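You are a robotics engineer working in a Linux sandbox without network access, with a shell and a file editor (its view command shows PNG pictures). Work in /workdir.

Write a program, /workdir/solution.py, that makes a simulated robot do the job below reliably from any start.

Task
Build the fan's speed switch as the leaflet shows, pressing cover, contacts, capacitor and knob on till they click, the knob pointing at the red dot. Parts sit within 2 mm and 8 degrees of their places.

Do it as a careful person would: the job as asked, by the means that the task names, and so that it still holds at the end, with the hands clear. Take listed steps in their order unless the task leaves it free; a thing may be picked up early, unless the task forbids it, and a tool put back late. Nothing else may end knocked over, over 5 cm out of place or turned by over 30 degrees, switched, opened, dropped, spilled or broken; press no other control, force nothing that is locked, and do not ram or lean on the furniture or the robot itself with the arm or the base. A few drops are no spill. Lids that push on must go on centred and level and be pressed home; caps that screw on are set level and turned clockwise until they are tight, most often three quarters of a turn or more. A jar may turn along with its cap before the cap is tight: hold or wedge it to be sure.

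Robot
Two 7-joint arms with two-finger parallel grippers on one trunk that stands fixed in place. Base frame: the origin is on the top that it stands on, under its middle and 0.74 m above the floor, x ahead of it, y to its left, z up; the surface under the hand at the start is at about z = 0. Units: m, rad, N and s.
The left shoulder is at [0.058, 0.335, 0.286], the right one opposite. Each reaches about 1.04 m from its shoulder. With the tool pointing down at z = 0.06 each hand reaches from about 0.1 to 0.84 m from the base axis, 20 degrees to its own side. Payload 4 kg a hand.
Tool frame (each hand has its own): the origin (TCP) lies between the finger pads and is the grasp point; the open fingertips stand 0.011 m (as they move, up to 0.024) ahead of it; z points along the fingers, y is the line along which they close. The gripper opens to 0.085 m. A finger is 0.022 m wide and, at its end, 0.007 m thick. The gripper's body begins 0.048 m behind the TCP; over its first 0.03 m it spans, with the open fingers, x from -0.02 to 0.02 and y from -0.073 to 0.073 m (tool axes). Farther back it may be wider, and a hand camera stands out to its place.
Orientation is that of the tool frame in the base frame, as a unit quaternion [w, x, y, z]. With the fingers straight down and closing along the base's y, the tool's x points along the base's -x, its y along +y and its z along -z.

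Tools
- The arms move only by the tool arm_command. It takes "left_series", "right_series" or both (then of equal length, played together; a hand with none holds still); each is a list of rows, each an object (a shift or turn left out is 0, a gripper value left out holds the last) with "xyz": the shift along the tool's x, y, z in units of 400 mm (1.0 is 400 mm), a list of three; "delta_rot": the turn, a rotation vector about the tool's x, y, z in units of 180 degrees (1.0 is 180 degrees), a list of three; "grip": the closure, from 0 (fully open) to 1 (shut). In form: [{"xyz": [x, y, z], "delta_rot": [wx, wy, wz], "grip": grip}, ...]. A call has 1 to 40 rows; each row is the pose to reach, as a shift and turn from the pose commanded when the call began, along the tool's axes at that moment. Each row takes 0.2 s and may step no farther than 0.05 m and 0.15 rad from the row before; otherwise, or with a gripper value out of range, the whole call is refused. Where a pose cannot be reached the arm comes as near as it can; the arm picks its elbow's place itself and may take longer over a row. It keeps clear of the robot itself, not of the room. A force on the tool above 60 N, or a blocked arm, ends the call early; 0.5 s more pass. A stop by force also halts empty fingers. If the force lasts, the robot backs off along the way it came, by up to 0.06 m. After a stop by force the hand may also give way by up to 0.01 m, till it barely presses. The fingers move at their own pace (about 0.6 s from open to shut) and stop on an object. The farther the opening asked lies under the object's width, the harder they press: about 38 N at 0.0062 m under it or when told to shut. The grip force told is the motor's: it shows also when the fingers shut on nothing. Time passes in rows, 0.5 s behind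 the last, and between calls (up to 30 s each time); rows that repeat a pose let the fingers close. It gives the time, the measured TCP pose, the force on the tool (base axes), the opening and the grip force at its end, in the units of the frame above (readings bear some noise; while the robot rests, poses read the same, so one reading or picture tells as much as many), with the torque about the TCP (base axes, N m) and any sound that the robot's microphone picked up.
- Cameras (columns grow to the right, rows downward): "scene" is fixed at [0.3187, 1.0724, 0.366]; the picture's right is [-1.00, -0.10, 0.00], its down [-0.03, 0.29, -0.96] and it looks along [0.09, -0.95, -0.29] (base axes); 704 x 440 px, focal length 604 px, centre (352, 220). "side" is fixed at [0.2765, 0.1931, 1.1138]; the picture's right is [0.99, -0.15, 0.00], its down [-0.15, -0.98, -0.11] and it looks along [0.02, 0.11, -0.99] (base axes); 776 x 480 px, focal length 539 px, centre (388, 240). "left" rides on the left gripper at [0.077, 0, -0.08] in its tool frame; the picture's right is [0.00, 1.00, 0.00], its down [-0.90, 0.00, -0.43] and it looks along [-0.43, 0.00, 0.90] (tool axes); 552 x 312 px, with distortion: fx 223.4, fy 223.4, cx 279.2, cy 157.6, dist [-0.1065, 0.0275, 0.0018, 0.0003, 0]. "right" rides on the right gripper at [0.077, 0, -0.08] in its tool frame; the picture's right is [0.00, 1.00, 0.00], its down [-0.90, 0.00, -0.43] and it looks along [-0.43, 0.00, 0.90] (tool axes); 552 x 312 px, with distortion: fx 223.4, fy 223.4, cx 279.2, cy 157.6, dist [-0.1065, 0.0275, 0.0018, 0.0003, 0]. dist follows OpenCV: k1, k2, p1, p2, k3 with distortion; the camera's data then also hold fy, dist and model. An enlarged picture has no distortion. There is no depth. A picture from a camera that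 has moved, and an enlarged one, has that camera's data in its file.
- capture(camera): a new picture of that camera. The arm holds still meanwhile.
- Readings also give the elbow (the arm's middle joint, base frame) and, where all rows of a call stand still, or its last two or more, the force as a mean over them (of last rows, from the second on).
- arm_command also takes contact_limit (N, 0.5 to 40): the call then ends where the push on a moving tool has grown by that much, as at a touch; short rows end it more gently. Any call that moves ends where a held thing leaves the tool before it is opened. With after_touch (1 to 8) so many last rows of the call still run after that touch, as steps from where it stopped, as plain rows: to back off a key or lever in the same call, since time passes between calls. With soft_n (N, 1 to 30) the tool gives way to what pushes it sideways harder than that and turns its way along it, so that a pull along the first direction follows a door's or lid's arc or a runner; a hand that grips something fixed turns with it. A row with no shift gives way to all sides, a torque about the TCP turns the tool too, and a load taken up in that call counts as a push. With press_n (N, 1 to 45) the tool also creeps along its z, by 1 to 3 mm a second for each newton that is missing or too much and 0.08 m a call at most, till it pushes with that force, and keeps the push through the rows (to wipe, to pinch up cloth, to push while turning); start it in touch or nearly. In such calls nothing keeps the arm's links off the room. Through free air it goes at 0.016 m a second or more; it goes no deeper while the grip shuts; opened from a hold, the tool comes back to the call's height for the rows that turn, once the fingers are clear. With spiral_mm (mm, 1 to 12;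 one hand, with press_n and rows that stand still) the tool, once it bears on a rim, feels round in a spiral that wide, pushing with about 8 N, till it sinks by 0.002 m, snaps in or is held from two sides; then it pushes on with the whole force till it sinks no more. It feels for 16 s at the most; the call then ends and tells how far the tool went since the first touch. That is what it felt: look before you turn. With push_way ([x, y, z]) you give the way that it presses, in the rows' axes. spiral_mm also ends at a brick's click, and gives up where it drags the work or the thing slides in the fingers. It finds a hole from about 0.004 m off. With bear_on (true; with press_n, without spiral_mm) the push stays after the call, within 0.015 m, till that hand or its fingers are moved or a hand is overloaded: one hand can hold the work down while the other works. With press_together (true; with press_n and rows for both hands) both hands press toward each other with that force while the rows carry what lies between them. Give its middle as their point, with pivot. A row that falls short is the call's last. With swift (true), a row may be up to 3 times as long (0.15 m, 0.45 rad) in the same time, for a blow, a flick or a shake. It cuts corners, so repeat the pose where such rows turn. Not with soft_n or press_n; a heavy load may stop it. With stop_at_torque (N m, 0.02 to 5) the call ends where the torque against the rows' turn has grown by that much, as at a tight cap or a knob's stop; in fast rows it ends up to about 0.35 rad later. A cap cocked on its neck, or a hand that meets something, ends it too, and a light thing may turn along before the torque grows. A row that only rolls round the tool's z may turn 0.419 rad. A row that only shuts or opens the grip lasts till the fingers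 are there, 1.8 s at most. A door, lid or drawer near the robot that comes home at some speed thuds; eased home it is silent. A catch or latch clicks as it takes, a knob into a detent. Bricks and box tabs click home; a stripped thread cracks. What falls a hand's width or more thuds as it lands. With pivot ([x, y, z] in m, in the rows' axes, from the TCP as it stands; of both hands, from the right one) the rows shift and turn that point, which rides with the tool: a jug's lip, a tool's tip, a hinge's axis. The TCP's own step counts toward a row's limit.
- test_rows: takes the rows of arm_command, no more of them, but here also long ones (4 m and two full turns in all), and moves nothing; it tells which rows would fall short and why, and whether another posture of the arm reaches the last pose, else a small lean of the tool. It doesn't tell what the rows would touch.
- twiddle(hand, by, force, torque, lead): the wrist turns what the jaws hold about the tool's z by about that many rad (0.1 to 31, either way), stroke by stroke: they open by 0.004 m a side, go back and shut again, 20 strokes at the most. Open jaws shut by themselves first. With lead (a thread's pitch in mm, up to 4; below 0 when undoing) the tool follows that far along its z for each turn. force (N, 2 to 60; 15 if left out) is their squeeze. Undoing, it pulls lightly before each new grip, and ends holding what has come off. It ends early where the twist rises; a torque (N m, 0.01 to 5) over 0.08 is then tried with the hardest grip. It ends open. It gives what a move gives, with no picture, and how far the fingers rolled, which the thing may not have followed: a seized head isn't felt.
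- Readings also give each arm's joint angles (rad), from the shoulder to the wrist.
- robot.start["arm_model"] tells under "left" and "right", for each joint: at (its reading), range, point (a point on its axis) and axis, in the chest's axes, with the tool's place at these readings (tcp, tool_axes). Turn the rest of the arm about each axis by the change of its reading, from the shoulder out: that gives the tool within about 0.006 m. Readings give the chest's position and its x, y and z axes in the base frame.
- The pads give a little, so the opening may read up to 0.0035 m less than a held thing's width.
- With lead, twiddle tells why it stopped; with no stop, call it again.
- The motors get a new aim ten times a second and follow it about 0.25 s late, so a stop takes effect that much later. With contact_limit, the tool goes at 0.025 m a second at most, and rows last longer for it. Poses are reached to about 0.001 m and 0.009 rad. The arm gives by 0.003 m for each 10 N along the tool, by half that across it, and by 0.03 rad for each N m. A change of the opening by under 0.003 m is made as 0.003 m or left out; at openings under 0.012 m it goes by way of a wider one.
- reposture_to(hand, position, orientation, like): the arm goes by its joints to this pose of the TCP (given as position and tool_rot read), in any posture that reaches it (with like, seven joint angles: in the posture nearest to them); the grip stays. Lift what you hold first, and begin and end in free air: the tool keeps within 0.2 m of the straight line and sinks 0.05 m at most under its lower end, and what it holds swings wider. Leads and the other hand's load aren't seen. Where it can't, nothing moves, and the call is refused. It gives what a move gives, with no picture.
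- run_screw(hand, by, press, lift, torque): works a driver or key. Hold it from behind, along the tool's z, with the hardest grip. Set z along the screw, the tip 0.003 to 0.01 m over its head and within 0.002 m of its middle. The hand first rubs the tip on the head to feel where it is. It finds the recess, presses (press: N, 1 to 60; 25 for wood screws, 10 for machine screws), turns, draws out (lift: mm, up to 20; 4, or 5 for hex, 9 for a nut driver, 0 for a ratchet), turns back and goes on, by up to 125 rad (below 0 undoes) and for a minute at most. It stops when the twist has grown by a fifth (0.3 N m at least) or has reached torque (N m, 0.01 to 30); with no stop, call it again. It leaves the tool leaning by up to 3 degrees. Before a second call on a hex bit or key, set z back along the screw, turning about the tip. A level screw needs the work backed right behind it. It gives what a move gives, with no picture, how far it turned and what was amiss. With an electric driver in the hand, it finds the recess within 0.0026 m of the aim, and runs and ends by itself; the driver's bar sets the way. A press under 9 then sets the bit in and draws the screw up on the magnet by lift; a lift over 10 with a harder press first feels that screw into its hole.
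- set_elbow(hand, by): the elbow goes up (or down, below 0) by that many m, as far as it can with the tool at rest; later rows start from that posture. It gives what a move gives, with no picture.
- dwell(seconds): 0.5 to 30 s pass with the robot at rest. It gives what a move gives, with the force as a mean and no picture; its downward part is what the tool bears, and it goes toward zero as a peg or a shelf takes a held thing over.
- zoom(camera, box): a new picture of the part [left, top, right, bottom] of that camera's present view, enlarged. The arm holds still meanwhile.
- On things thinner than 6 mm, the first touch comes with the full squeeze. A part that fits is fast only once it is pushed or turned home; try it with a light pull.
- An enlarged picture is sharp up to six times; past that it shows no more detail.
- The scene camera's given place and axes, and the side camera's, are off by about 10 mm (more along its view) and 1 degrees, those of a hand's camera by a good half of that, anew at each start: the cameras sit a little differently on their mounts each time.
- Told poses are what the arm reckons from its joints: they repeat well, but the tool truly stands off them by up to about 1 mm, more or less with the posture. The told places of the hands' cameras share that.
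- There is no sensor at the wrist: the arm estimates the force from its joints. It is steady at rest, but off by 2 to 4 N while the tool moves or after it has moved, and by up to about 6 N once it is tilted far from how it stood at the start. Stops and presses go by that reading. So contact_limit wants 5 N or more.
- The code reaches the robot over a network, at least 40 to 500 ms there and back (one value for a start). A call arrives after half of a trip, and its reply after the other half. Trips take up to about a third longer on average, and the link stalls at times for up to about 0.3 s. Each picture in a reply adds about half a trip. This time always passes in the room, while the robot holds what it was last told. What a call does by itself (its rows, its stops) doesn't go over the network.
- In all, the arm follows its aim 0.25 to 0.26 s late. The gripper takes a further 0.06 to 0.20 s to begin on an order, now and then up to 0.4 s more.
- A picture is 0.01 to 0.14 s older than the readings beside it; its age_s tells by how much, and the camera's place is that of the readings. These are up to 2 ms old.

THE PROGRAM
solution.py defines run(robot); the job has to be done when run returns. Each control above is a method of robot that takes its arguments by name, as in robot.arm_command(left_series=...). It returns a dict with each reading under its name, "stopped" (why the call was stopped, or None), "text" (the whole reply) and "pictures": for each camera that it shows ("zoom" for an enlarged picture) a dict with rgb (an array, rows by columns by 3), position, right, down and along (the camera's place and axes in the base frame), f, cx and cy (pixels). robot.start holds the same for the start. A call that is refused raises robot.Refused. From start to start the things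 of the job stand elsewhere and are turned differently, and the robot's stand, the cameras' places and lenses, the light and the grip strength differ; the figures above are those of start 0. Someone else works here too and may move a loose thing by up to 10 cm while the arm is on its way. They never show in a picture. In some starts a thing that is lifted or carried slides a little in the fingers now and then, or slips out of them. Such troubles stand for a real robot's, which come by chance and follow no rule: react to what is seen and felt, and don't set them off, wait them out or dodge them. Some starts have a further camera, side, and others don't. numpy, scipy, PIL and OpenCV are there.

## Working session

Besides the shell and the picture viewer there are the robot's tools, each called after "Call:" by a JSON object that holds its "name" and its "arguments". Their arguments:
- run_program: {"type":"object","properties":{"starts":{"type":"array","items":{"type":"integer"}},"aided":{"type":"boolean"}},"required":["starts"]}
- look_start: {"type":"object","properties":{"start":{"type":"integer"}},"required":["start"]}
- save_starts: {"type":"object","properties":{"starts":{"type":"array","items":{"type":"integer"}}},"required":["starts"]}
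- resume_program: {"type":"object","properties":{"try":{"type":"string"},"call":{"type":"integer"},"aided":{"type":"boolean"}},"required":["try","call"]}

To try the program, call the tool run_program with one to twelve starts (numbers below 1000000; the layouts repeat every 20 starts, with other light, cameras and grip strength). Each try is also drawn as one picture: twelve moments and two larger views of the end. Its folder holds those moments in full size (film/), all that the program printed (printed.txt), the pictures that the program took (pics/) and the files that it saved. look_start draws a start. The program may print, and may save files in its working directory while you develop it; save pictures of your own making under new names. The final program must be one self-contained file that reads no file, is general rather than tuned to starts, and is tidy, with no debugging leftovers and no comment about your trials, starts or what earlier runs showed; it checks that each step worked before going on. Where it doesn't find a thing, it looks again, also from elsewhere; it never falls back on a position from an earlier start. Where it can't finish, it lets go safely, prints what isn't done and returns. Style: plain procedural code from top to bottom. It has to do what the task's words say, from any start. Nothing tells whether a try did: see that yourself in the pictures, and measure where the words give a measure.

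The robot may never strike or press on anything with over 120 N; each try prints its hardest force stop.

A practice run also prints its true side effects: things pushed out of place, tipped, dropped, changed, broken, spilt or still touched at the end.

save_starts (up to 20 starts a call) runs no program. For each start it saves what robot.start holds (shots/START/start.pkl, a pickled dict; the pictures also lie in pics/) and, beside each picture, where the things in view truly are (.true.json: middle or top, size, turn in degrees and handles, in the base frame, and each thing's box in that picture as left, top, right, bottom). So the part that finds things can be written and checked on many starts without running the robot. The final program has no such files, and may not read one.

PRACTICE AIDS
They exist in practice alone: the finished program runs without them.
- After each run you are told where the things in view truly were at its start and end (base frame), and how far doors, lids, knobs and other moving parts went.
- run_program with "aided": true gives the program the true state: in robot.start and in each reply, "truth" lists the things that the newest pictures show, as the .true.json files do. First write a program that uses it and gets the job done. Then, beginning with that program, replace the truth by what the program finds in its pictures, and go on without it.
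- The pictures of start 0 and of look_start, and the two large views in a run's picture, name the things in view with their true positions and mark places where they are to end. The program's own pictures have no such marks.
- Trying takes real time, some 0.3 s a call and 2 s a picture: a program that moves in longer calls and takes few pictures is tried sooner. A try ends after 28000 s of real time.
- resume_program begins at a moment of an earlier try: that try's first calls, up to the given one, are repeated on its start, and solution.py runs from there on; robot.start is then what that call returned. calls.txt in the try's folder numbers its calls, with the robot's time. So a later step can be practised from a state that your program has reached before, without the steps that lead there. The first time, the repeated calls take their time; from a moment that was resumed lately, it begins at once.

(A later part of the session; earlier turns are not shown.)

```bash
cd /workdir; cat src/p50_arm.py src/p55_cameras.py src/p60_room.py
```

```text
# ---------------------------------------------------------------- the arms

HANDS = ('left', 'right')
UPPER_ARM, FOREARM, WRIST_TO_TCP, SHOULDER_HEIGHT = 0.4208, 0.3143, 0.3095, 0.286
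FULL_OPENING, ARM_GIVE = 0.085, 0.32 * MM
CAMERA_MOUNT = pose((0.077, 0, -0.0802), turn((0, -0.4448, 0)) @ turn((0, 0, np.pi / 2)))
DOWN = np.diag([-1.0, 1.0, -1.0])
CLEAR_HEIGHT, WAITING_REACH, WAITING_HEIGHT = 0.075, 0.27, 0.2

now = {}


class Trouble(Exception):
    """Something that keeps the present attempt from going on."""


def begin(robot):
    now.clear()
    now.update(robot=robot, reading=robot.start, hand=None, held=None, snapped=False, placed=[], loose=[], unseen=[],
               aim={}, settled={}, mount={}, tone={hand: np.log((150, 170, 145)) for hand in HANDS},
               base={hand: np.array(robot.start['arm_model'][hand]['point'][0][:2]) for hand in HANDS})
    for hand in HANDS:
        take_reading(hand, robot.start)


def ask(control, **arguments):
    """Calls one of the robot's controls, and listens for a part that snaps in."""
    try:
        reply = getattr(now['robot'], control)(**arguments)
    except now['robot'].Refused as refusal:
        raise Trouble('%s was refused: %s' % (control, refusal))
    now['snapped'] |= any(line.startswith('heard') and ('snap' in line or 'click' in line)
                          for line in reply['text'].split('\n'))
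    return reply


def take_reading(hand, reading):
    """Notes a reply after which the commanded pose is the measured one."""
    now['reading'] = reading
    now['aim'][hand], now['settled'][hand] = tool_pose(hand), 0


def other(hand):
    return HANDS[1 - HANDS.index(hand)]


def tool_pose(hand):
    w, x, y, z = now['reading'][hand + '_tool_rot']
    return pose(now['reading'][hand + '_position'], Rotation.from_quat([x, y, z, w]).as_matrix())


def opening(hand):
    return now['reading'][hand + '_opening']


def held_things(hand):
    return [(KINDS[now['held']['kind']]['shape'], tool_pose(hand) @ now['held']['hold'])] if now['held'] else []


def hanging(hand):
    """How far the fingers, or the part in them, reach under the TCP."""
    lows = [apply(T, shape['edges'])[..., 2].min() for shape, T in held_things(hand)]
    return max([0.025] + [tool_pose(hand)[2, 3] - low for low in lows])


def pointing_down(position, heading, lean=(0, 0)):
    """The tool down, with its camera looking toward the heading; lean is a turn about the base's x and y."""
    return pose(position, turn((*lean, 0)) @ turn((0, 0, heading)) @ DOWN)


def heading_of(T):
    return yaw_of(T[:3, :3] @ DOWN)


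def lean_of(T):
    return turn_of(T[:3, :3] @ DOWN @ turn((0, 0, -heading_of(T))))[:2]


def wrist_of(T):
    return T[:3, 3] - WRIST_TO_TCP * T[:3, 2]


def bearing(hand, position):
    """Distance and direction of a place from the arm's base."""
    x, y = np.asarray(position)[:2] - now['base'][hand]
    return np.hypot(x, y), np.arctan2(y, x)


def around(hand, distance, direction):
    return now['base'][hand] + distance * np.array([np.cos(direction), np.sin(direction)])


def wrist_roll(hand, T):
    return wrap(heading_of(T) - bearing(hand, wrist_of(T))[1] - np.pi)


def stretch(hand, T):
    """The distance from the shoulder to the wrist."""
    return np.linalg.norm(wrist_of(T) - (*now['base'][hand], SHOULDER_HEIGHT))


def elbow_up(hand, T):
    """The joint angles that hold an upright tool at T with the elbow straight up."""
    out, direction = bearing(hand, wrist_of(T))
    elbow = np.arccos((stretch(hand, T) ** 2 - UPPER_ARM ** 2 - FOREARM ** 2) / (2 * UPPER_ARM * FOREARM))
    shoulder = (np.arctan2(out, wrist_of(T)[2] - SHOULDER_HEIGHT)
                - np.arctan2(FOREARM * np.sin(elbow), UPPER_ARM + FOREARM * np.cos(elbow)))
    sign = -1 if hand == 'left' else 1
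    return np.array([sign * direction, shoulder, 0, elbow, 0, np.pi - shoulder - elbow, sign * wrist_roll(hand, T)])


def rows_to(hand, poses):
    steps = [difference(now['aim'][hand], T) for T in poses]
    return [{'xyz': (step[:3] / 0.4).tolist(), 'delta_rot': (step[3:] / np.pi).tolist()} for step in steps]


def send(hand, poses, gap=None, touching=False, **options):
    """Plays the poses as rows, with the fingers at gap. Tells why the call stopped, if it did."""
    rows = rows_to(hand, poses)
    if gap is not None:
        rows[0]['grip'] = float(np.clip(1 - gap / FULL_OPENING, 0, 1))
    now['reading'] = reading = ask('arm_command', **{hand + '_series': rows}, **options)
    error = difference(poses[-1], tool_pose(hand))
    if reading['stopped'] or 'press_n' in options:
        take_reading(hand, reading)
    elif touching:
        now['aim'][hand] = poses[-1]
    else:
        # The commanded pose isn't told, and the joints move in small steps: average it from the readings.
        strayed = np.linalg.norm(error[:3]) > 2.5 * MM or np.linalg.norm(error[3:]) > 0.02
        now['settled'][hand] = 1 if strayed else min(now['settled'][hand] + 1, 10)
        now['aim'][hand] = nudged(poses[-1], error / now['settled'][hand])
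    return reading['stopped']


def line(start, goal, pace=0.03):
    step = difference(start, goal)
    count = int(max(np.linalg.norm(step[:3]) / pace, np.linalg.norm(step[3:]) / 0.12)) + 1
    return [nudged(start, step * (i + 1) / count) for i in range(count)]


def slide(hand, goal, pace=0.02, **options):
    """A short straight move."""
    return send(hand, line(now['aim'][hand], goal, pace) + [goal], **options)


def feel_down(hand, goal, force, pace=0.005):
    """Goes over the goal and straight down to it, or until the push has grown by the force. Tells whether it was stopped."""
    over = raised(goal, now['aim'][hand][2, 3] - goal[2, 3])
    poses = line(now['aim'][hand], over, 0.005) + [over] + line(over, goal, max(pace, (over - goal)[2, 3] / 25)) + [goal]
    stopped = send(hand, poses, contact_limit=force, touching=True)
    if stopped:
        now['aim'][hand] = raised(goal, tool_pose(hand)[2, 3] - goal[2, 3])
    return bool(stopped)


def press(hand, force, **options):
    """Pushes straight down with the force, where the tool stands."""
    T = now['aim'][hand]
    if not send(hand, [T] * 5, press_n=force, push_way=(-T[2, :3]).tolist(), **options):
        now['aim'][hand] = raised(now['aim'][hand], -ARM_GIVE * max(0.0, now['reading'][hand + '_ft_force'][2]))


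def set_fingers(hand, gap, touching=False):
    send(hand, [now['aim'][hand]] * 2, gap=gap, touching=touching)


def lift_clear(hand):
    T = now['aim'][hand]
    if T[2, 3] < CLEAR_HEIGHT + hanging(hand) - 2 * MM:
        slide(hand, raised(T, CLEAR_HEIGHT + hanging(hand) - T[2, 3]), 0.01)


def kept_off(point, centre, distance):
    """The shift that takes a point out to at least that distance from an upright axis."""
    away = np.r_[point[:2] - centre, 0]
    return max(0.0, distance - np.linalg.norm(away)) * unit(away)


def swing(hand, start, goal):
    """The way between two poses that keeps off the robot's columns and within the wrist's range of roll."""
    stations = [np.r_[T[:3, 3], lean_of(T), wrist_roll(hand, T)] for T in (start, goal)]
    columns = [(centre, min(0.19, *[np.linalg.norm(end[:2] - centre) for end in stations]))
               for centre in (np.zeros(2), now['base'][other(hand)])]
    least = min(0.26, *[bearing(hand, wrist_of(T))[0] for T in (start, goal)])
    directions = [bearing(hand, end)[1] for end in stations]
    if np.ptp(directions) > 2:
        stations.insert(1, np.r_[around(hand, 0.35, np.mean(directions)), np.mean(stations, 0)[2:]])

    def pose_at(share):
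        values = np.array([np.interp(share, np.linspace(0, 1, len(stations)), row) for row in np.transpose(stations)])
        T = pointing_down(values[:3] + sum(kept_off(values, *column) for column in columns), 0, values[3:5])
        T = shifted(T, kept_off(wrist_of(T), now['base'][hand], least))
        return pointing_down(T[:3, 3], values[5] + bearing(hand, wrist_of(T))[1] + np.pi, values[3:5])

    shares = np.linspace(0, 1, 41)
    samples = [pose_at(share) for share in shares]
    steps = np.array([difference(A, B) for A, B in zip(samples, samples[1:])])
    rows = np.maximum(np.linalg.norm(steps[:, :3], axis=1) / 0.035, np.linalg.norm(steps[:, 3:], axis=1) / 0.13)
    rows = np.r_[0, np.cumsum(rows + 1e-6)]
    return [pose_at(share) for share in np.interp(np.linspace(0, rows[-1], int(rows[-1]) + 2)[1:], rows, shares)]


def route(hand, start, goal):
    """Up and across to over the goal."""
    over = [raised(T, max(0.0, CLEAR_HEIGHT + hanging(hand) - T[2, 3])) for T in (start, goal)]
    up = line(start, over[0], 0.02) + [over[0]] if over[0][2, 3] > start[2, 3] else []
    return up + swing(hand, *over)


def reachable(hand, *goals):
    """Whether the arm could go to these poses, one after the other."""
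    poses, start = [], now['aim'][hand]
    for goal in goals:
        poses += route(hand, start, goal)[::-5][::-1] + [goal]
        start = goal
    try:
        return 'every row is in reach' in ask('test_rows', **{hand + '_series': rows_to(hand, poses)})['text']
    except Trouble:
        return False


def elbow_aside(hand):
    """How far the elbow stands out of the upright plane through the shoulder and the wrist."""
    out, direction = bearing(hand, now['reading'][hand + '_elbow'])
    return abs(out * np.sin(direction - bearing(hand, wrist_of(tool_pose(hand)))[1]))


def move_elbow(hand, height):
    by = height - now['reading'][hand + '_elbow'][2]
    take_reading(hand, ask('set_elbow', hand=hand, by=by))


def travel(hand, goal, gap=None):
    """Goes to the goal, or to a clear height over it. Keeps the elbow upright: aside it would meet the furniture."""
    poses = route(hand, now['aim'][hand], goal)
    for part in np.array_split(np.array(poses), len(poses) // 13 + 1):
        if send(hand, [*part, part[-1]], gap=gap):
            raise Trouble('a move was stopped: %s' % now['reading']['stopped'])
        if np.linalg.norm(difference(part[-1], tool_pose(hand))[:3]) > 5 * MM:
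            raise Trouble('the %s arm does not reach its goal' % hand)
        if elbow_aside(hand) > 0.07:
            move_elbow(hand, now['reading'][hand + '_elbow'][2] + 0.1)


def stand_upright(hand):
    """Takes the posture with the elbow straight up, where the tool stands."""
    T = now['aim'][hand]
    T = pointing_down(T[:3, 3], bearing(hand, T[:3, 3])[1] + np.pi + np.clip(wrist_roll(hand, T), -2.5, 2.5))
    if abs(elbow_up(hand, T) - now['reading'][hand + '_joint angles']).max() > 0.5:
        x, y, z, w = Rotation.from_matrix(T[:3, :3]).as_quat().tolist()
        take_reading(hand, ask('reposture_to', hand=hand, position=T[:3, 3].tolist(), orientation=[w, x, y, z],
                               like=elbow_up(hand, T).tolist()))


# ---------------------------------------------------------------- the cameras

MOSAIC_CELL = 0.45 * MM


def told_pose(picture):
    axes = np.stack([picture['right'], picture['down'], picture['along']], 1)
    return pose(picture['position'], Rotation.from_matrix(axes).as_matrix())


def fixed_views(pictures):
    return [view_of(picture, told_pose(picture)) for picture in pictures.values()]


def mount_of(hand):
    return now['mount'].get(hand, CAMERA_MOUNT)


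def hand_view(hand, picture):
    """A hand camera's picture, with the camera's corrected pose, the tool's pose and the fingers in it."""
    tool = told_pose(picture) @ inverse(CAMERA_MOUNT)
    view = view_of(picture, tool @ mount_of(hand))
    view.update({'tool': tool, 'fingers': (finger_shape(opening(hand), 0.4), tool), 'tray tone': now['tone'][hand]})
    return view


def wide_view(hand):
    view = hand_view(hand, ask('capture', camera=hand)['pictures'][hand])
    if tray_tone(view) is not None:
        now['tone'][hand] = view['tray tone'] = tray_tone(view)
    return view


def lens_pixels(hand, points):
    """Where points fall in the hand camera's plain picture, and that picture's size."""
    lens = now['robot'].start['pictures'][hand]
    q = apply(inverse(tool_pose(hand) @ mount_of(hand)), points)
    xy = q[:, :2] / np.maximum(q[:, 2:], 0.01)
    r2 = np.minimum((xy ** 2).sum(1, keepdims=True), 2)
    k1, k2 = lens.get('dist', (0, 0))[:2]
    size = np.array(lens['rgb'].shape[1::-1])
    return np.clip(lens['f'] * xy * (1 + k1 * r2 + k2 * r2 ** 2) + (lens['cx'], lens['cy']), 0, size), size


def enlarged(hand, middle, half, size):
    middle = np.clip(middle, half, size - half)
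    edges = np.r_[middle - half, middle + half].round().astype(int).tolist()
    return hand_view(hand, ask('zoom', camera=hand, box=edges)['pictures']['zoom'])


def look_at(hand, points, margin):
    """An enlarged picture from the hand's camera that shows the points with a margin round them."""
    pixels, size = lens_pixels(hand, (np.asarray(points)[:, None] + margin * np.r_[np.eye(3), -np.eye(3)]).reshape(-1, 3))
    low, high = pixels.min(0), pixels.max(0)
    return enlarged(hand, (low + high) / 2, size / 2 * np.clip(((high - low) / size).max(), 1 / 6, 0.98), size)


def mosaic(hand, centre, half):
    """A sharp view straight down on a square of the table, pieced together from enlarged pictures."""
    cell, enlargement = MOSAIC_CELL, 2.5
    pixels, size = lens_pixels(hand, level_grid(centre, half, half / 4, 0).reshape(-1, 3))
    low, high, reach = pixels.min(0), pixels.max(0), size / 2 / enlargement
    counts = np.ceil(np.maximum(high - low - 2 * reach, 0) / (1.85 * reach)).astype(int) + 1
    columns, rows = [np.linspace(low[k] + reach[k], high[k] - reach[k], counts[k]) for k in (0, 1)]
    pieces = [enlarged(hand, np.array([u, v]), reach, size) for u in columns for v in rows]
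    floor = level_grid(centre, half, cell, 0)
    total, weights = 0, 1e-6
    for piece in pieces:
        spots = project(piece, floor)[0]
        weight = np.clip(np.minimum(spots - 2, piece['size'] - 3 - spots).min(-1, keepdims=True), 0, 20)
        total, weights = total + weight * colours_at({**piece, 'tones': piece['rgb']}, floor), weights + weight
    eye = pieces[0]['camera'][:3, 3]
    flat = {'rgb': (total / weights).astype(np.uint8), 'f': eye[2] / cell,
            'cx': (eye[1] - floor[0, 0, 1]) / cell + 0.5, 'cy': (eye[0] - floor[0, 0, 0]) / cell + 0.5}
    view = view_of(flat, pose(eye, [[0, 1, 0], [1, 0, 0], [0, 0, -1]]))
    view.update({key: pieces[0][key] for key in ('tool', 'fingers', 'tray tone')}, shown=weights[..., 0] > 1)
    return view


# ---------------------------------------------------------------- room for the arms

def depth_on_bench(point):
    """How far a point lies behind the foot's place, toward the leaflet and the wall."""
    return apply(inverse(now['bench']), (point[0], point[1], 0))[1]


def has_room(hand):
    """Whether the arm stands in front of the work. Behind it, the wall and its shelf leave the elbow no room."""
    return depth_on_bench(now['base'][hand]) < 0


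def within_reach(hand, T):
    """A first test of a pose: the arm's stretch, the wrist's roll, and room for the camera."""
    camera = apply(T, (0.08, 0, -0.085))
    columns = np.linalg.norm(np.array([(0, 0), *now['base'].values()]) - camera[:2], axis=1)
    return 0.25 < stretch(hand, T) < 0.72 and abs(wrist_roll(hand, T)) < 2.75 and columns.min() > 0.1


def near_leaflet(T):
    """How deep the hand reaches into the space that is left to the leaflet, which leans back behind the foot."""
    corners = apply(inverse(now['bench']) @ T, [(0.105, 0, -0.06), (0, 0.06, 0.01), (0, -0.06, 0.01)])
    x, y, z = corners.T
    return max(0.0, np.minimum(y - 0.15 - 0.7 * z, 0.3 - abs(x)).max())


def effort(hand, start, goal):
    """A measure of how long a move takes."""
    return max(np.linalg.norm(goal[:2, 3] - start[:2, 3]) / 0.25, abs(wrist_roll(hand, goal) - wrist_roll(hand, start)))


def draw_in(hand):
    """Takes the tool from its start to just ahead of its shoulder. An elbow that stands aside is kept from rising."""
    start, inward = now['aim'][hand], 1 if hand == 'right' else -1
    wrist = now['reading'][hand + '_joint angles'][6]
    heading = heading_of(start) - bearing(hand, start[:3, 3])[1] + inward * (0.17 + np.clip(wrist, -2, 2) - wrist)
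    goal = pointing_down((*around(hand, WAITING_REACH, inward * 0.17), WAITING_HEIGHT), heading)
    if elbow_aside(hand) < 0.08:
        slide(hand, goal, 0.03)
        return
    height = now['reading'][hand + '_elbow'][2]
    for T in line(start, goal):
        if slide(hand, T, 0.04, contact_limit=20):
            raise Trouble('the %s arm met something on its way in' % hand)
        if now['reading'][hand + '_elbow'][2] > height + 0.008:
            move_elbow(hand, height)
    if not has_room(hand):
        move_elbow(hand, 0.625)


def out_of_the_way(hand, position, slack=0.0):
    """Whether an arm with its tool at this position points away from the work."""
    base = now['base'][hand]
    arm = np.linspace(base, position[:2], 12)
    return all(np.linalg.norm(arm - place[:2], axis=1).min() > min(0.26, 0.94 * np.linalg.norm(place[:2] - base)) - slack
               for place in (now['foot'][:3, 3], *now['trays']))


def park(hand):
    """Swings an arm outward till it is out of the other's way."""
    start = now['aim'][hand]
    if not has_room(hand) or out_of_the_way(hand, start[:3, 3], 0.02):
        return
    if hand not in now['mount']:
        stand_upright(hand)
    for direction in np.arange(0, 2.0, 0.05) * (1 if hand == 'left' else -1):
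        position = (*around(hand, WAITING_REACH, direction), WAITING_HEIGHT)
        if out_of_the_way(hand, position):
            break
    roll = np.clip(wrist_roll(hand, now['aim'][hand]), -2, 2)
    travel(hand, pointing_down(position, direction + np.pi + roll))


def go_over(hand, place, height=0.17, gap=None, shun=()):
    """Brings the hand's camera over a place, from another side than the headings to shun."""
    options = []
    for shift in grid((0.12, 0, 0), (0, 0.12, 0), 0.03):
        for heading in np.arange(12) * np.pi / 6:
            T = pointing_down((*(place[:2] + shift[:2]), height), heading)
            if within_reach(hand, T) and not near_leaflet(T):
                ahead, aside = T[:2, :2].T @ shift[:2]
                cost = np.hypot(ahead - 0.02, 0.6 * aside) / 0.02 + effort(hand, now['aim'][hand], T)
                options.append((cost + sum(8 * np.cos(heading - old) for old in shun), T))
    options.sort(key=lambda option: option[0])
    for _, T in options[:4] + options[4::12]:
        if reachable(hand, T):
            travel(hand, T, gap)
            return
    raise Trouble('the %s arm finds no place to look from' % hand)
```

```bash
cd /workdir; cat src/p70_foot.py src/p75_find.py src/p80_loose.py
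```

```text
# ---------------------------------------------------------------- finding the foot

def box_corners(T, width, depth, bottom, top):
    return apply(T, np.array([(x * width / 2, y * depth / 2, z) for x in (-1, 1) for y in (-1, 1) for z in (bottom, top)]) * MM)


def fitting_corners(foot):
    return box_corners(foot, 165, 125, DECK, DECK + 10) + apply(pose(rotation=foot[:3, :3]), (0, 0.01, 0))


def placed_things(foot):
    return [(KINDS[kind]['shape'], foot @ place) for kind, place in now['placed']]


def at_depths(view, guesses, count, step=0.005):
    """The guesses, and each of them nearer to the camera and farther from it by up to count steps."""
    ray = unit(guesses[0][:3, 3] - view['camera'][:3, 3])
    return [shifted(T, k * step * ray) for T in guesses for k in sorted(range(-count, count + 1), key=abs)]


def search_foot(hand):
    """Looks for the foot in the hand camera's whole picture. Gives its pose, or None."""
    sure, rough = rough_foot([wide_view(hand)])
    if sure < 0.2:
        return None
    view = look_at(hand, box_corners(rough, 200, 200, 0, DECK), 0.02)
    shape = joined(FOOT, *[moved(*thing) for thing in placed_things(np.eye(4))])
    guesses = [upright(*rough[:2, 3], 0, yaw) for yaw in np.arange(0, 2 * np.pi, 0.07)]
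    guesses = at_depths(view, guesses, 0 if hand in now['mount'] else 1, 0.012)
    T, quality = locate(view, shape, guesses, grid((0.045, 0, 0), (0, 0.045, 0), 3 * MM), 3 * MM,
                        (0.01, 0.01, 0.01, 0.02, 0.02, 0.05), [view['fingers'], *held_things(hand)])
    return T if quality > 0.45 else None


def find_foot(hand):
    """Finds the foot with the hand's camera: from over the place where it is thought to be, then from round there."""
    for shift in ((0, 0), (0, -0.08), (-0.18, 0), (0.18, 0), (-0.3, -0.08), (0.3, -0.08)):
        try:
            go_over(hand, apply(now['foot'], (*shift, 0)), gap=None if now['held'] else FULL_OPENING)
        except Trouble:
            continue
        T = search_foot(hand)
        if T is not None:
            now['foot'] = upright(*T[:2, 3], 0, yaw_of(T))
            return
    raise Trouble('the fan foot is not to be seen')


def solve_mount(hand, sightings):
    """Finds how the camera sits on the hand, and the foot on the table, from sightings of it at several headings."""
    marks = box_corners(np.eye(4), 140, 110, DECK, POST_TOP)

    def misfits(x):
        foot = now['foot'] @ upright(x[6], x[7], 0, x[8])
        errors = [x[:6] / (0.02, 0.02, 0.02, 0.03, 0.03, 0.03)]
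        for view, T in sightings:
            corrected = {**view, 'camera': view['tool'] @ nudged(CAMERA_MOUNT, x[:6])}
            errors.append((project(corrected, apply(foot, marks))[0] - project(view, apply(T, marks))[0]).ravel())
        return np.concatenate(errors)

    fit = least_squares(misfits, np.zeros(9), x_scale=0.001, loss='soft_l1')
    now['mount'][hand] = nudged(CAMERA_MOUNT, fit.x[:6])
    now['foot'] = now['foot'] @ upright(fit.x[6], fit.x[7], 0, fit.x[8])
    return np.sqrt(np.mean(fit.fun[6:] ** 2))


def find_red_dot(sightings):
    """The direction from the knob's shaft to the red dot, in the foot's axes."""
    angles = np.arange(360) * np.pi / 180
    ring = np.array([circle(radius, DECK, *DIAL, corners=360) for radius in np.arange(21, 27)]) * MM
    colours = np.array([colours_at(view, apply(T, ring)) for view, T in sightings])
    redness = np.maximum((colours[..., 0] - colours[..., 1]) / (colours.sum(-1) + 30) - 0.1, 0).sum((0, 1))
    if redness.max() < 0.5:
        raise Trouble('the red dot is not to be seen')
    near = np.cos(angles - angles[redness.argmax()]) > 0.95
    return np.angle((near * redness * np.exp(1j * angles)).sum())


def calibrate(hand):
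    """Measures the camera's true place on the hand by looking at the foot from all round. Gives those sightings."""
    for attempt in range(3):
        find_foot(hand)
        middle = apply(now['foot'], (0, -0.01 * attempt, 0.14))
        sign = np.sign(wrist_roll(hand, now['aim'][hand])) or 1
        sightings = []
        for roll in sign * np.array([2.2, 0.75, -0.75, -2.2]):
            goal = pointing_down(middle, bearing(hand, middle)[1] + np.pi + roll)
            if not reachable(hand, goal):
                continue
            travel(hand, goal)
            view = look_at(hand, fitting_corners(now['foot']), 0.015)
            others = [view['fingers'], *placed_things(now['foot'])]
            guesses = at_depths(view, [nudged(now['foot'], (0, 0, 0, 0, 0, yaw)) for yaw in np.arange(-2, 3) * 0.017], 5)
            T, quality = locate(view, FOOT, guesses, grid((0.036, 0, 0), (0, 0.036, 0), 1.5 * MM), 1.5 * MM,
                                (0.01, 0.01, 0.01, 0.02, 0.02, 0.03), others)
            T, quality = refine(view, FITTINGS, T, T, (0.01, 0.01, 0.01, 0.03, 0.03, 0.03),
                                [view['fingers'], *placed_things(T)], (3, 3, 2, 2, 1.5, 1.5, 1.5), 900)
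            if quality > 0.55:
                sightings.append((view, T))
        if len(sightings) >= 3 and solve_mount(hand, sightings) < 1.2:
            return sightings
    now['mount'].pop(hand, None)
    raise Trouble('the %s camera could not be calibrated' % hand)


def take_over(hand):
    """Makes this hand the working one."""
    if now['hand'] == hand:
        return
    park(other(hand))
    now['hand'] = hand
    if hand not in now['mount']:
        stand_upright(hand)
        sightings = calibrate(hand)
        if 'dot' not in now:
            now['dot'] = find_red_dot(sightings)


def set_out(robot):
    """Finds the work roughly in the start pictures, and brings the arms to where they can begin."""
    pictures = robot.start['pictures']
    for cameras in (['scene'], list(pictures)):
        sure, bench = rough_foot(fixed_views({name: pictures[name] for name in cameras if name in pictures}))
        if sure > 0.6:
            break
    if bench is None:
        raise Trouble('the fan foot is not to be seen')
    now.update(bench=bench, foot=bench, trays=[apply(bench, (side * TRAY_DISTANCE, 0.02, 0)) for side in (-1, 1)])
    first = min(HANDS, key=lambda hand: depth_on_bench(now['base'][hand]))
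    draw_in(other(first))
    draw_in(first)
    take_over(first)
    now['bench'] = pose(now['foot'][:3, 3], bench[:3, :3])
    now['trays'] = [apply(now['bench'], (side * TRAY_DISTANCE, 0.02, 0)) for side in (-1, 1)]
    now['unseen'] = list(now['trays'])


# ---------------------------------------------------------------- finding the loose parts

def corners_of(kind, T):
    width, depth, height = KINDS[kind]['size']
    return box_corners(T, width, depth, 0, height)


def thing(part):
    return KINDS[part['kind']]['shape'], part['pose']


def wanted(kind):
    """How many parts of this kind have yet to go on the foot."""
    return sum(step['kind'] == kind for step in STEPS) - sum(placed == kind for placed, _ in now['placed'])


def tint_agreement(view, mask, part, blind):
    """How well the mask of its tints fills a part's outline and ends there (0 to 1)."""
    away = distance_to(silhouette(view, [thing(part)])) * MOSAIC_CELL
    inside, outside = away == 0, (away > 2 * MM) & (away < 5 * MM) & ~blind
    if not outside.any() or blind[inside].mean() > 0.15:
        return 0.0
    return min(1.0, mask[inside].mean() / 0.55) * (1 - mask[outside].mean())


def ground_level(tints, patch):
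    """The height of what a patch of a mosaic lies on, by the tint round it."""
    away = distance_to(patch) * MOSAIC_CELL
    ring = (away > 1 * MM) & (away < 8 * MM)
    levels = {'green': TRAY_FLOOR, 'wood': 0.0, 'teal': DECK * MM}
    return levels[max(levels, key=lambda tint: tints[tint][ring].sum())]


def patches(mask):
    """The patches of a mask that are wider than mere fringes."""
    for operation, size in ((cv2.MORPH_CLOSE, 5), (cv2.MORPH_OPEN, 7)):
        mask = cv2.morphologyEx(mask.astype(np.uint8), operation, cv2.getStructuringElement(cv2.MORPH_ELLIPSE, (size, size)))
    count, labels, stats, _ = cv2.connectedComponentsWithStats(mask)
    return [labels == i for i in range(1, count) if stats[i, cv2.CC_STAT_AREA] > 100]


def fit_patch(view, kind, patch, level):
    """Poses of a part of this kind on a patch, with their qualities."""
    shape, size, period = [KINDS[kind][key] for key in ('shape', 'size', 'period')]
    spots = on_plane(view, np.argwhere(patch)[:, ::-1], level + size[2] / 2 * MM)[:, :2]
    middle = (spots.min(0) + spots.max(0)) / 2
    share = patch.sum() / max(1, silhouette(view, [(shape, upright(*middle, level, 0))]).sum())
    if not 0.2 < share < 4:
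        return []
    span = np.maximum(np.ptp(spots, axis=0) - min(size[:2]) * MM, 0) / 2 + 6 * MM
    if max(size) > 100:
        span = np.minimum(span, 20 * MM)
    yaws = np.linspace(0, period, int(period * max(size[:2]) / 3) + 1, endpoint=False)
    return fits_of(view, shape, [upright(*middle, level, yaw) for yaw in yaws], grid((span[0], 0, 0), (0, span[1], 0), 1.2 * MM),
                   1.2 * MM, ON_GROUND, [view['fingers']], 12 if max(size) > 100 else 4)


def parts_in(view):
    """The loose parts that a mosaic shows, the surest first."""
    built = [(FITTINGS, now['foot']), *placed_things(now['foot'])]
    blind = (distance_to(silhouette(view, [view['fingers'], *built])) < 5) | ~view['shown']
    tints, candidates, parts = tint_masks(view), [], []
    for kind in filter(wanted, KINDS):
        mask = np.any([tints[tint] for tint in KINDS[kind]['tints'].split()], 0) & ~blind
        for patch in patches(mask):
            for T, quality in fit_patch(view, kind, patch, ground_level(tints, patch)):
                if quality > 0.35 and in_picture(view, project(view, corners_of(kind, T))[0], 0).all():
                    part = {'kind': kind, 'pose': T}
                    candidates.append({**part, 'score': quality * tint_agreement(view, mask, part, blind)})
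    for part in sorted(candidates, key=lambda part: -part['score']):
        outline, taken = silhouette(view, [thing(part)]), silhouette(view, map(thing, parts))
        if (part['score'] > 0.36 and (outline & taken).sum() < 0.4 * outline.sum()
                and sum(known['kind'] == part['kind'] for known in parts) < wanted(part['kind'])):
            parts.append(part)
    return parts


def tray_near(hand, place):
    """The middle of the tray that the hand's camera shows at about this place."""
    floor = level_grid(place, 0.2, 0.005, TRAY_FLOOR)
    share = share_within(colour_is('green', colours_at(wide_view(hand), floor)), 0.125 / 0.005)
    return floor[np.unravel_index(share.argmax(), share.shape)] if share.max() > 0.3 else place


def hand_for(place):
    """The hand that is to look at a place: the working one, unless the other reaches it better."""
    def awkward(hand):
        return max(0.0, abs(bearing(hand, place)[0] - 0.42) - 0.18) + 0.02 * (hand != now['hand'])
    return min(filter(has_room, HANDS), key=awkward, default=now['hand'])


def survey(place, shun=()):
    """Looks at a square of the table, and notes the loose parts that lie there now."""
    hand, half = hand_for(place), 0.15
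    take_over(hand)
    go_over(hand, place, gap=FULL_OPENING, shun=shun)
    for i, tray in enumerate(now['trays']):
        if tray is place:
            place = now['trays'][i] = tray_near(hand, place)
            go_over(hand, place, shun=shun)
    found = parts_in(mosaic(hand, place, half))
    now['loose'] = found + [part for part in now['loose'] if abs(part['pose'][:2, 3] - place[:2]).max() > half - 0.02
                            and all(np.linalg.norm(part['pose'][:2, 3] - new['pose'][:2, 3]) > 0.01 for new in found)]


def best_known(kind, least):
    """The surest loose part of this kind, turned as the parts lay in their trays; None if none scores enough."""
    known = [part for part in now['loose'] if part['kind'] == kind and part['score'] > least]
    if not known:
        return None
    part, period = max(known, key=lambda part: part['score']), KINDS[kind]['period']
    if period == np.pi and np.cos(yaw_of(part['pose']) - yaw_of(now['bench'])) < 0:
        part['pose'] = nudged(part['pose'], (0, 0, 0, 0, 0, np.pi))
    return part


def find_part(kind):
    """A loose part of this kind. Looks first where something is expected, then all over the work from other sides."""
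    while now['unseen'] and not best_known(kind, 0.46):
        survey(now['unseen'].pop(0))
    ring = [apply(now['bench'], (x, y, 0)) for y in (0, -0.18, 0.12) for x in (0, -0.22, 0.22, -0.42, 0.42)]
    for place in [*now['trays'], *ring]:
        if best_known(kind, 0):
            break
        try:
            survey(place, shun=[heading_of(now['aim'][now['hand']])])
        except Trouble:
            continue
    if not best_known(kind, 0):
        raise Trouble('no %s is to be seen' % kind)
    return best_known(kind, 0)


def forget(part):
    now['loose'] = [known for known in now['loose'] if known is not part]


def sight_part(hand, part, span):
    """Measures a loose part from where the hand stands."""
    kind, T = part['kind'], part['pose']
    view = look_at(hand, corners_of(kind, T), span + 3 * MM)
    guesses = [pose(T[:3, 3], turn((0, 0, yaw)) @ T[:3, :3]) for yaw in (0, -0.03, 0.03, -0.06, 0.06)]
    T, quality = locate(view, KINDS[kind]['shape'], guesses, grid((span, 0, 0), (0, span, 0), 0.6 * MM), 0.6 * MM,
                        ON_GROUND, [view['fingers'], (FITTINGS, now['foot']), *placed_things(now['foot'])])
    if quality < 0.42:
        raise Trouble('the %s is not where it was' % kind)
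    part['pose'] = T
```

```bash
cd /workdir; cat src/p85_pick.py src/p90_fit.py src/p95_run.py
```

```text
# ---------------------------------------------------------------- picking a part up

def seat_of(step):
    """The part's place, in the foot's axes. The knob's pointer, along its -y, is to point at the red dot."""
    return upright(*np.array(step['place']) * MM, now['dot'] + np.pi / 2 if step['kind'] == 'knob' else 0)


def tips_at(height, heading, pitch, gap):
    """The tool with the lowest edge of its fingertips at a height over the origin, pitched about the closing line."""
    R = turn((0, 0, heading)) @ DOWN @ turn((0, pitch, 0))
    return pose((height + 7 * MM * abs(np.sin(pitch))) * UP - finger_reach(gap) * R[:, 2], R)


def points_of(things):
    shares = np.linspace(0, 1, 10)[:, None, None]
    return np.concatenate([np.zeros((0, 3))] + [
        apply(T, (1 - shares) * shape['edges'][:, 0] + shares * shape['edges'][:, 1]).reshape(-1, 3) for shape, T in things])


def finger_room(T, gap, points):
    """How far the fingers at this gap stay from the points; below zero if they are in their way."""
    x, y, z = apply(inverse(T), points).T
    up = finger_reach(gap) - z
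    back = gap / 2 + np.interp(up, np.array([3, 8, 26, 70]) * MM, np.array([6.6, 13.7, 13.8, 29]) * MM)
    return np.max([abs(x) - 11 * MM, gap / 2 - abs(y), abs(y) - back, -up], 0).min(initial=0.1)


def grip_options(part, step, tried):
    """The ways to take a part from where it lies to its place, the easiest first."""
    kind, goal = KINDS[part['kind']], now['foot'] @ seat_of(step)
    built = [(FITTINGS, now['foot']), *placed_things(now['foot'])]
    near = [thing(known) for known in now['loose'] if known is not part] + built
    near, built = [points[np.linalg.norm(points - T[:3, 3], axis=1) < 0.08]
                   for points, T in ((points_of(near), part['pose']), (points_of(built), goal))]
    width, options = kind['width'] * MM, []
    for yaw in (0,) if kind['period'] else ALL_ROUND:
        for heading in kind['grips']:
            for pitch in (0, -0.12, 0.12, -0.24, 0.24, -0.36, 0.36):
                grip = tips_at(kind['tip'] * MM, heading, pitch, width)
                start, end = nudged(part['pose'], (0, 0, 0, 0, 0, yaw)) @ grip, goal @ grip
                hands = [hand for hand in HANDS if has_room(hand) and within_reach(hand, start) and within_reach(hand, end)]
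                if not hands:
                    continue
                gap = max((width + 12 * MM, width + 6 * MM), key=lambda gap: min(finger_room(start, gap, near), 2 * MM))
                rooms = np.array([finger_room(start, gap, near), finger_room(end, width + step['release'] * MM, built)])
                cost = (12 * abs(pitch) + 3 * np.maximum(2 - rooms / MM, 0).sum() + (near_leaflet(start) + near_leaflet(end)) / 0.002
                        + sum(4 * max(0.0, start[:3, 0] @ old[:3, 0]) for old in tried))
                options += [dict(hand=hand, yaw=yaw, grip=grip, gap=gap, start=start, end=end,
                                 cost=cost + 4 * (hand != now['hand']) + 0.3 * (abs(wrist_roll(hand, start)) + abs(wrist_roll(hand, end))))
                            for hand in hands]
    return sorted(options, key=lambda option: option['cost'])


def choose_grip(part, step, tried):
    options = grip_options(part, step, tried)
    for option in options[:20] + options[20::5]:
        take_over(option['hand'])
        if reachable(option['hand'], option['start'], option['end']):
            return option
    raise Trouble('no arm can take the %s to its place' % part['kind'])


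def holds(hand):
    """Whether the fingers are still held apart by the part."""
    return abs(opening(hand) - KINDS[now['held']['kind']]['width'] * MM) < 1.6 * MM


def pick_up(part, step, tried):
    """Takes the part in the fingers, and notes how it sits there."""
    option = choose_grip(part, step, tried)
    hand, grip = option['hand'], option['grip']
    part['pose'] = nudged(part['pose'], (0, 0, 0, 0, 0, option['yaw']))
    travel(hand, option['start'], option['gap'])
    forget(part)
    now['unseen'].insert(0, part['pose'][:3, 3])
    sight_part(hand, part, 5 * MM)
    start = part['pose'] @ grip
    if feel_down(hand, start, 10):
        tried.append(start)
        raise Trouble('the fingers met something on their way down to the %s' % part['kind'])
    sight_part(hand, part, 2.5 * MM)
    offset = (inverse(tool_pose(hand)) @ part['pose'] - inverse(grip))[:3, 3]
    set_fingers(hand, 0, touching=True)
    now['held'] = dict(kind=part['kind'], hold=shifted(inverse(grip), offset * (1, 0, 1)), source=start)
    if not holds(hand):
        tried.append(start)
        now['held'] = None
        set_fingers(hand, option['gap'], touching=True)
        raise Trouble('the fingers did not get hold of the %s' % part['kind'])
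    now['unseen'].pop(0)


def let_go(hand, by):
    now['held'] = None
    set_fingers(hand, opening(hand) + by, touching=True)
    lift_clear(hand)


def put_back(hand):
    """Sets the held part down where it was taken from."""
    source = now['held']['source']
    travel(hand, source)
    feel_down(hand, source, 8)
    now['unseen'].insert(0, source[:3, 3])
    let_go(hand, 8 * MM)


# ---------------------------------------------------------------- setting a part in

def sight_held(hand):
    """Measures how the part sits in the fingers. Its depth is kept from the grip, unless it has clearly slid."""
    held, kind = now['held'], now['held']['kind']
    shape, axes = KINDS[kind]['shape'], abs(held['hold'][:3, :3].T)
    view = look_at(hand, corners_of(kind, tool_pose(hand) @ held['hold']), 6 * MM)
    tool, fingers = view['tool'], [view['fingers']]
    T, quality = locate(view, shape, [tool @ held['hold']], grid(0.5 * MM * tool[:3, 0], 0.5 * MM * tool[:3, 1], 0.5 * MM), 0.5 * MM,
                        np.r_[axes @ (0.5 * MM, 0.5 * MM, 0.05 * MM), axes @ (0.02, 0.003, 0.02)], fingers)
    pad = pose((0, 0, finger_reach(opening(hand)) - 5 * MM))
    guesses = [tool @ nudged(pad, (0, 0, 0, 0, pitch, 0)) @ inverse(pad) @ held['hold'] for pitch in np.arange(-10, 11) * 0.04]
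    slid, better = locate(view, shape, guesses, grid(5 * MM * tool[:3, 0], 8 * MM * tool[:3, 2], 0.7 * MM), 0.7 * MM,
                          np.r_[axes @ (1 * MM, 0.5 * MM, 1 * MM), axes @ (0.02, 0.03, 0.02)], fingers)
    (before, depth), (after, _) = [project(view, corners_of(kind, P)) for P in (tool @ held['hold'], slid)]
    if (np.linalg.norm(after - before, axis=1) * depth / view['f']).mean() > 1.3 * MM and better > quality + 0.06:
        T, quality = slid, better
    if quality < 0.4:
        raise Trouble('the %s is not to be made out in the fingers' % kind)
    held['hold'] = inverse(tool) @ T


def sight_foot(hand, step, span):
    """Measures the foot round the step's place. Tells whether it still stands about where it did."""
    margin = (25 + 0.6 * max(KINDS[step['kind']]['size'])) * MM
    view = look_at(hand, apply(now['foot'], np.array([step['place'], (0, 0, DECK)]) * MM), margin)
    T, quality = locate(view, FITTINGS, [now['foot']], grid((span, 0, 0), (0, span, 0), 0.6 * MM), 0.6 * MM,
                        (2 * MM, 2 * MM, 1 * MM, 0.002, 0.002, 0.01),
                        [view['fingers'], *held_things(hand), *placed_things(now['foot'])])
    if quality > 0.5:
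        now['foot'] = upright(*T[:3, 3], yaw_of(T))
    return quality > 0.5


def tool_for(step, height):
    """The tool's pose that brings the held part to a height (mm) over its place."""
    return raised(now['foot'] @ seat_of(step), height * MM) @ inverse(now['held']['hold'])


def is_guided(hand, step):
    return now['snapped'] or tool_pose(hand)[2, 3] < tool_for(step, step['guided'])[2, 3]


def hover(hand, step):
    """Carries the held part to just over its guide, and measures both there."""
    for _ in range(3):
        travel(hand, tool_for(step, step['entry'] + 12))
        if sight_foot(hand, step, 4 * MM):
            if feel_down(hand, tool_for(step, step['entry'] + 5), 10):
                lift_clear(hand)
                sight_held(hand)
                continue
            sight_held(hand)
            if sight_foot(hand, step, 2 * MM):
                return
        find_foot(hand)
    raise Trouble('the %s could not be brought over its place' % step['kind'])


def set_in(hand, step):
    """Lowers the held part onto its place, feeling for it if it catches on the rim, and lets go."""
    hover(hand, step)
    feel_down(hand, tool_for(step, 0.3), 10, 2.5 * MM)
    if not is_guided(hand, step):
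        press(hand, 12, spiral_mm=2.5)
    if not is_guided(hand, step):
        raise Trouble('the %s does not go in' % step['kind'])
    let_go(hand, step['release'] * MM)


def sits_right(hand, step, height):
    """Whether the picture shows the part in its place, at most a height (mm) over it."""
    seat, kind = now['foot'] @ seat_of(step), step['kind']
    view = look_at(hand, corners_of(kind, seat), 8 * MM)
    others = [view['fingers'], (FITTINGS, now['foot']), *placed_things(now['foot'])]
    guesses = [raised(seat, z * MM) for z in np.arange(0, height + 0.1, 0.7)]
    T, quality = locate(view, KINDS[kind]['shape'], guesses, np.zeros((1, 3)), 0.5 * MM,
                        (0.1 * MM, 0.1 * MM, 1 * MM, 0.02, 0.02, 0.05), others)
    error = abs(difference(seat, T))
    return quality > 0.45 and error[:2].max() < 1.5 * MM and error[2] < (height + 1.5) * MM and error[3:].max() < 0.12


def press_home(hand, step):
    """Presses on the part's top with the fingertips, harder and harder, till it snaps in."""
    top = raised(now['foot'] @ seat_of(step), KINDS[step['kind']]['size'][2] * MM)
    gap, axes = step['thumbs'] * MM, top[:3, :3].T @ now['aim'][hand][:3, :3]
    pitch = np.round(np.arcsin(axes[2, 0]), 1)
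    T = top @ tips_at(0, np.arctan2(-axes[0, 1], axes[1, 1]), pitch, gap)
    T = shifted(T, 7 * MM * np.sign(T[2, 0].round(2)) * T[:3, 0] * (1, 1, 0))
    set_fingers(hand, gap)
    feel_down(hand, raised(T, -3 * MM), 7, 3.5 * MM)
    for force in (16, 26, 36, 45):
        if not now['snapped']:
            press(hand, force)
    if not now['snapped']:
        send(hand, [raised(now['aim'][hand], -2 * MM)] * 4, touching=True)
    lift_clear(hand)
    if not now['snapped']:
        raise Trouble('the %s does not snap in' % step['kind'])


# ---------------------------------------------------------------- the job

def clear_hand():
    """Lifts the working hand, and puts back what it still holds. What it has lost is looked for under it."""
    hand = now['hand']
    for action in (lift_clear, put_back):
        if now['held'] and not holds(hand):
            now['held'] = None
            now['unseen'].insert(0, tool_pose(hand)[:3, 3])
        if now['held'] or action is lift_clear:
            action(hand)


def do_step(step):
    """Fetches the step's part and sets it in; where something goes wrong, looks again and tries anew."""
    tried = []
    now['snapped'] = False
    for _ in range(5):
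        try:
            clear_hand()
            pick_up(find_part(step['kind']), step, tried)
            set_in(now['hand'], step)
            break
        except Trouble as trouble:
            print('%s; trying again' % trouble)
    else:
        raise Trouble('the %s could not be set in' % step['kind'])
    hand = now['hand']
    if not sits_right(hand, step, step['guided'] if 'thumbs' in step else 0):
        print('the %s does not sit right' % step['kind'])
    if 'thumbs' in step and not now['snapped']:
        press_home(hand, step)
    now['placed'].append((step['kind'], seat_of(step)))


def run(robot):
    begin(robot)
    try:
        set_out(robot)
        for step in STEPS:
            do_step(step)
        print('done')
    except Trouble as trouble:
        print('not done: %s' % trouble)
```

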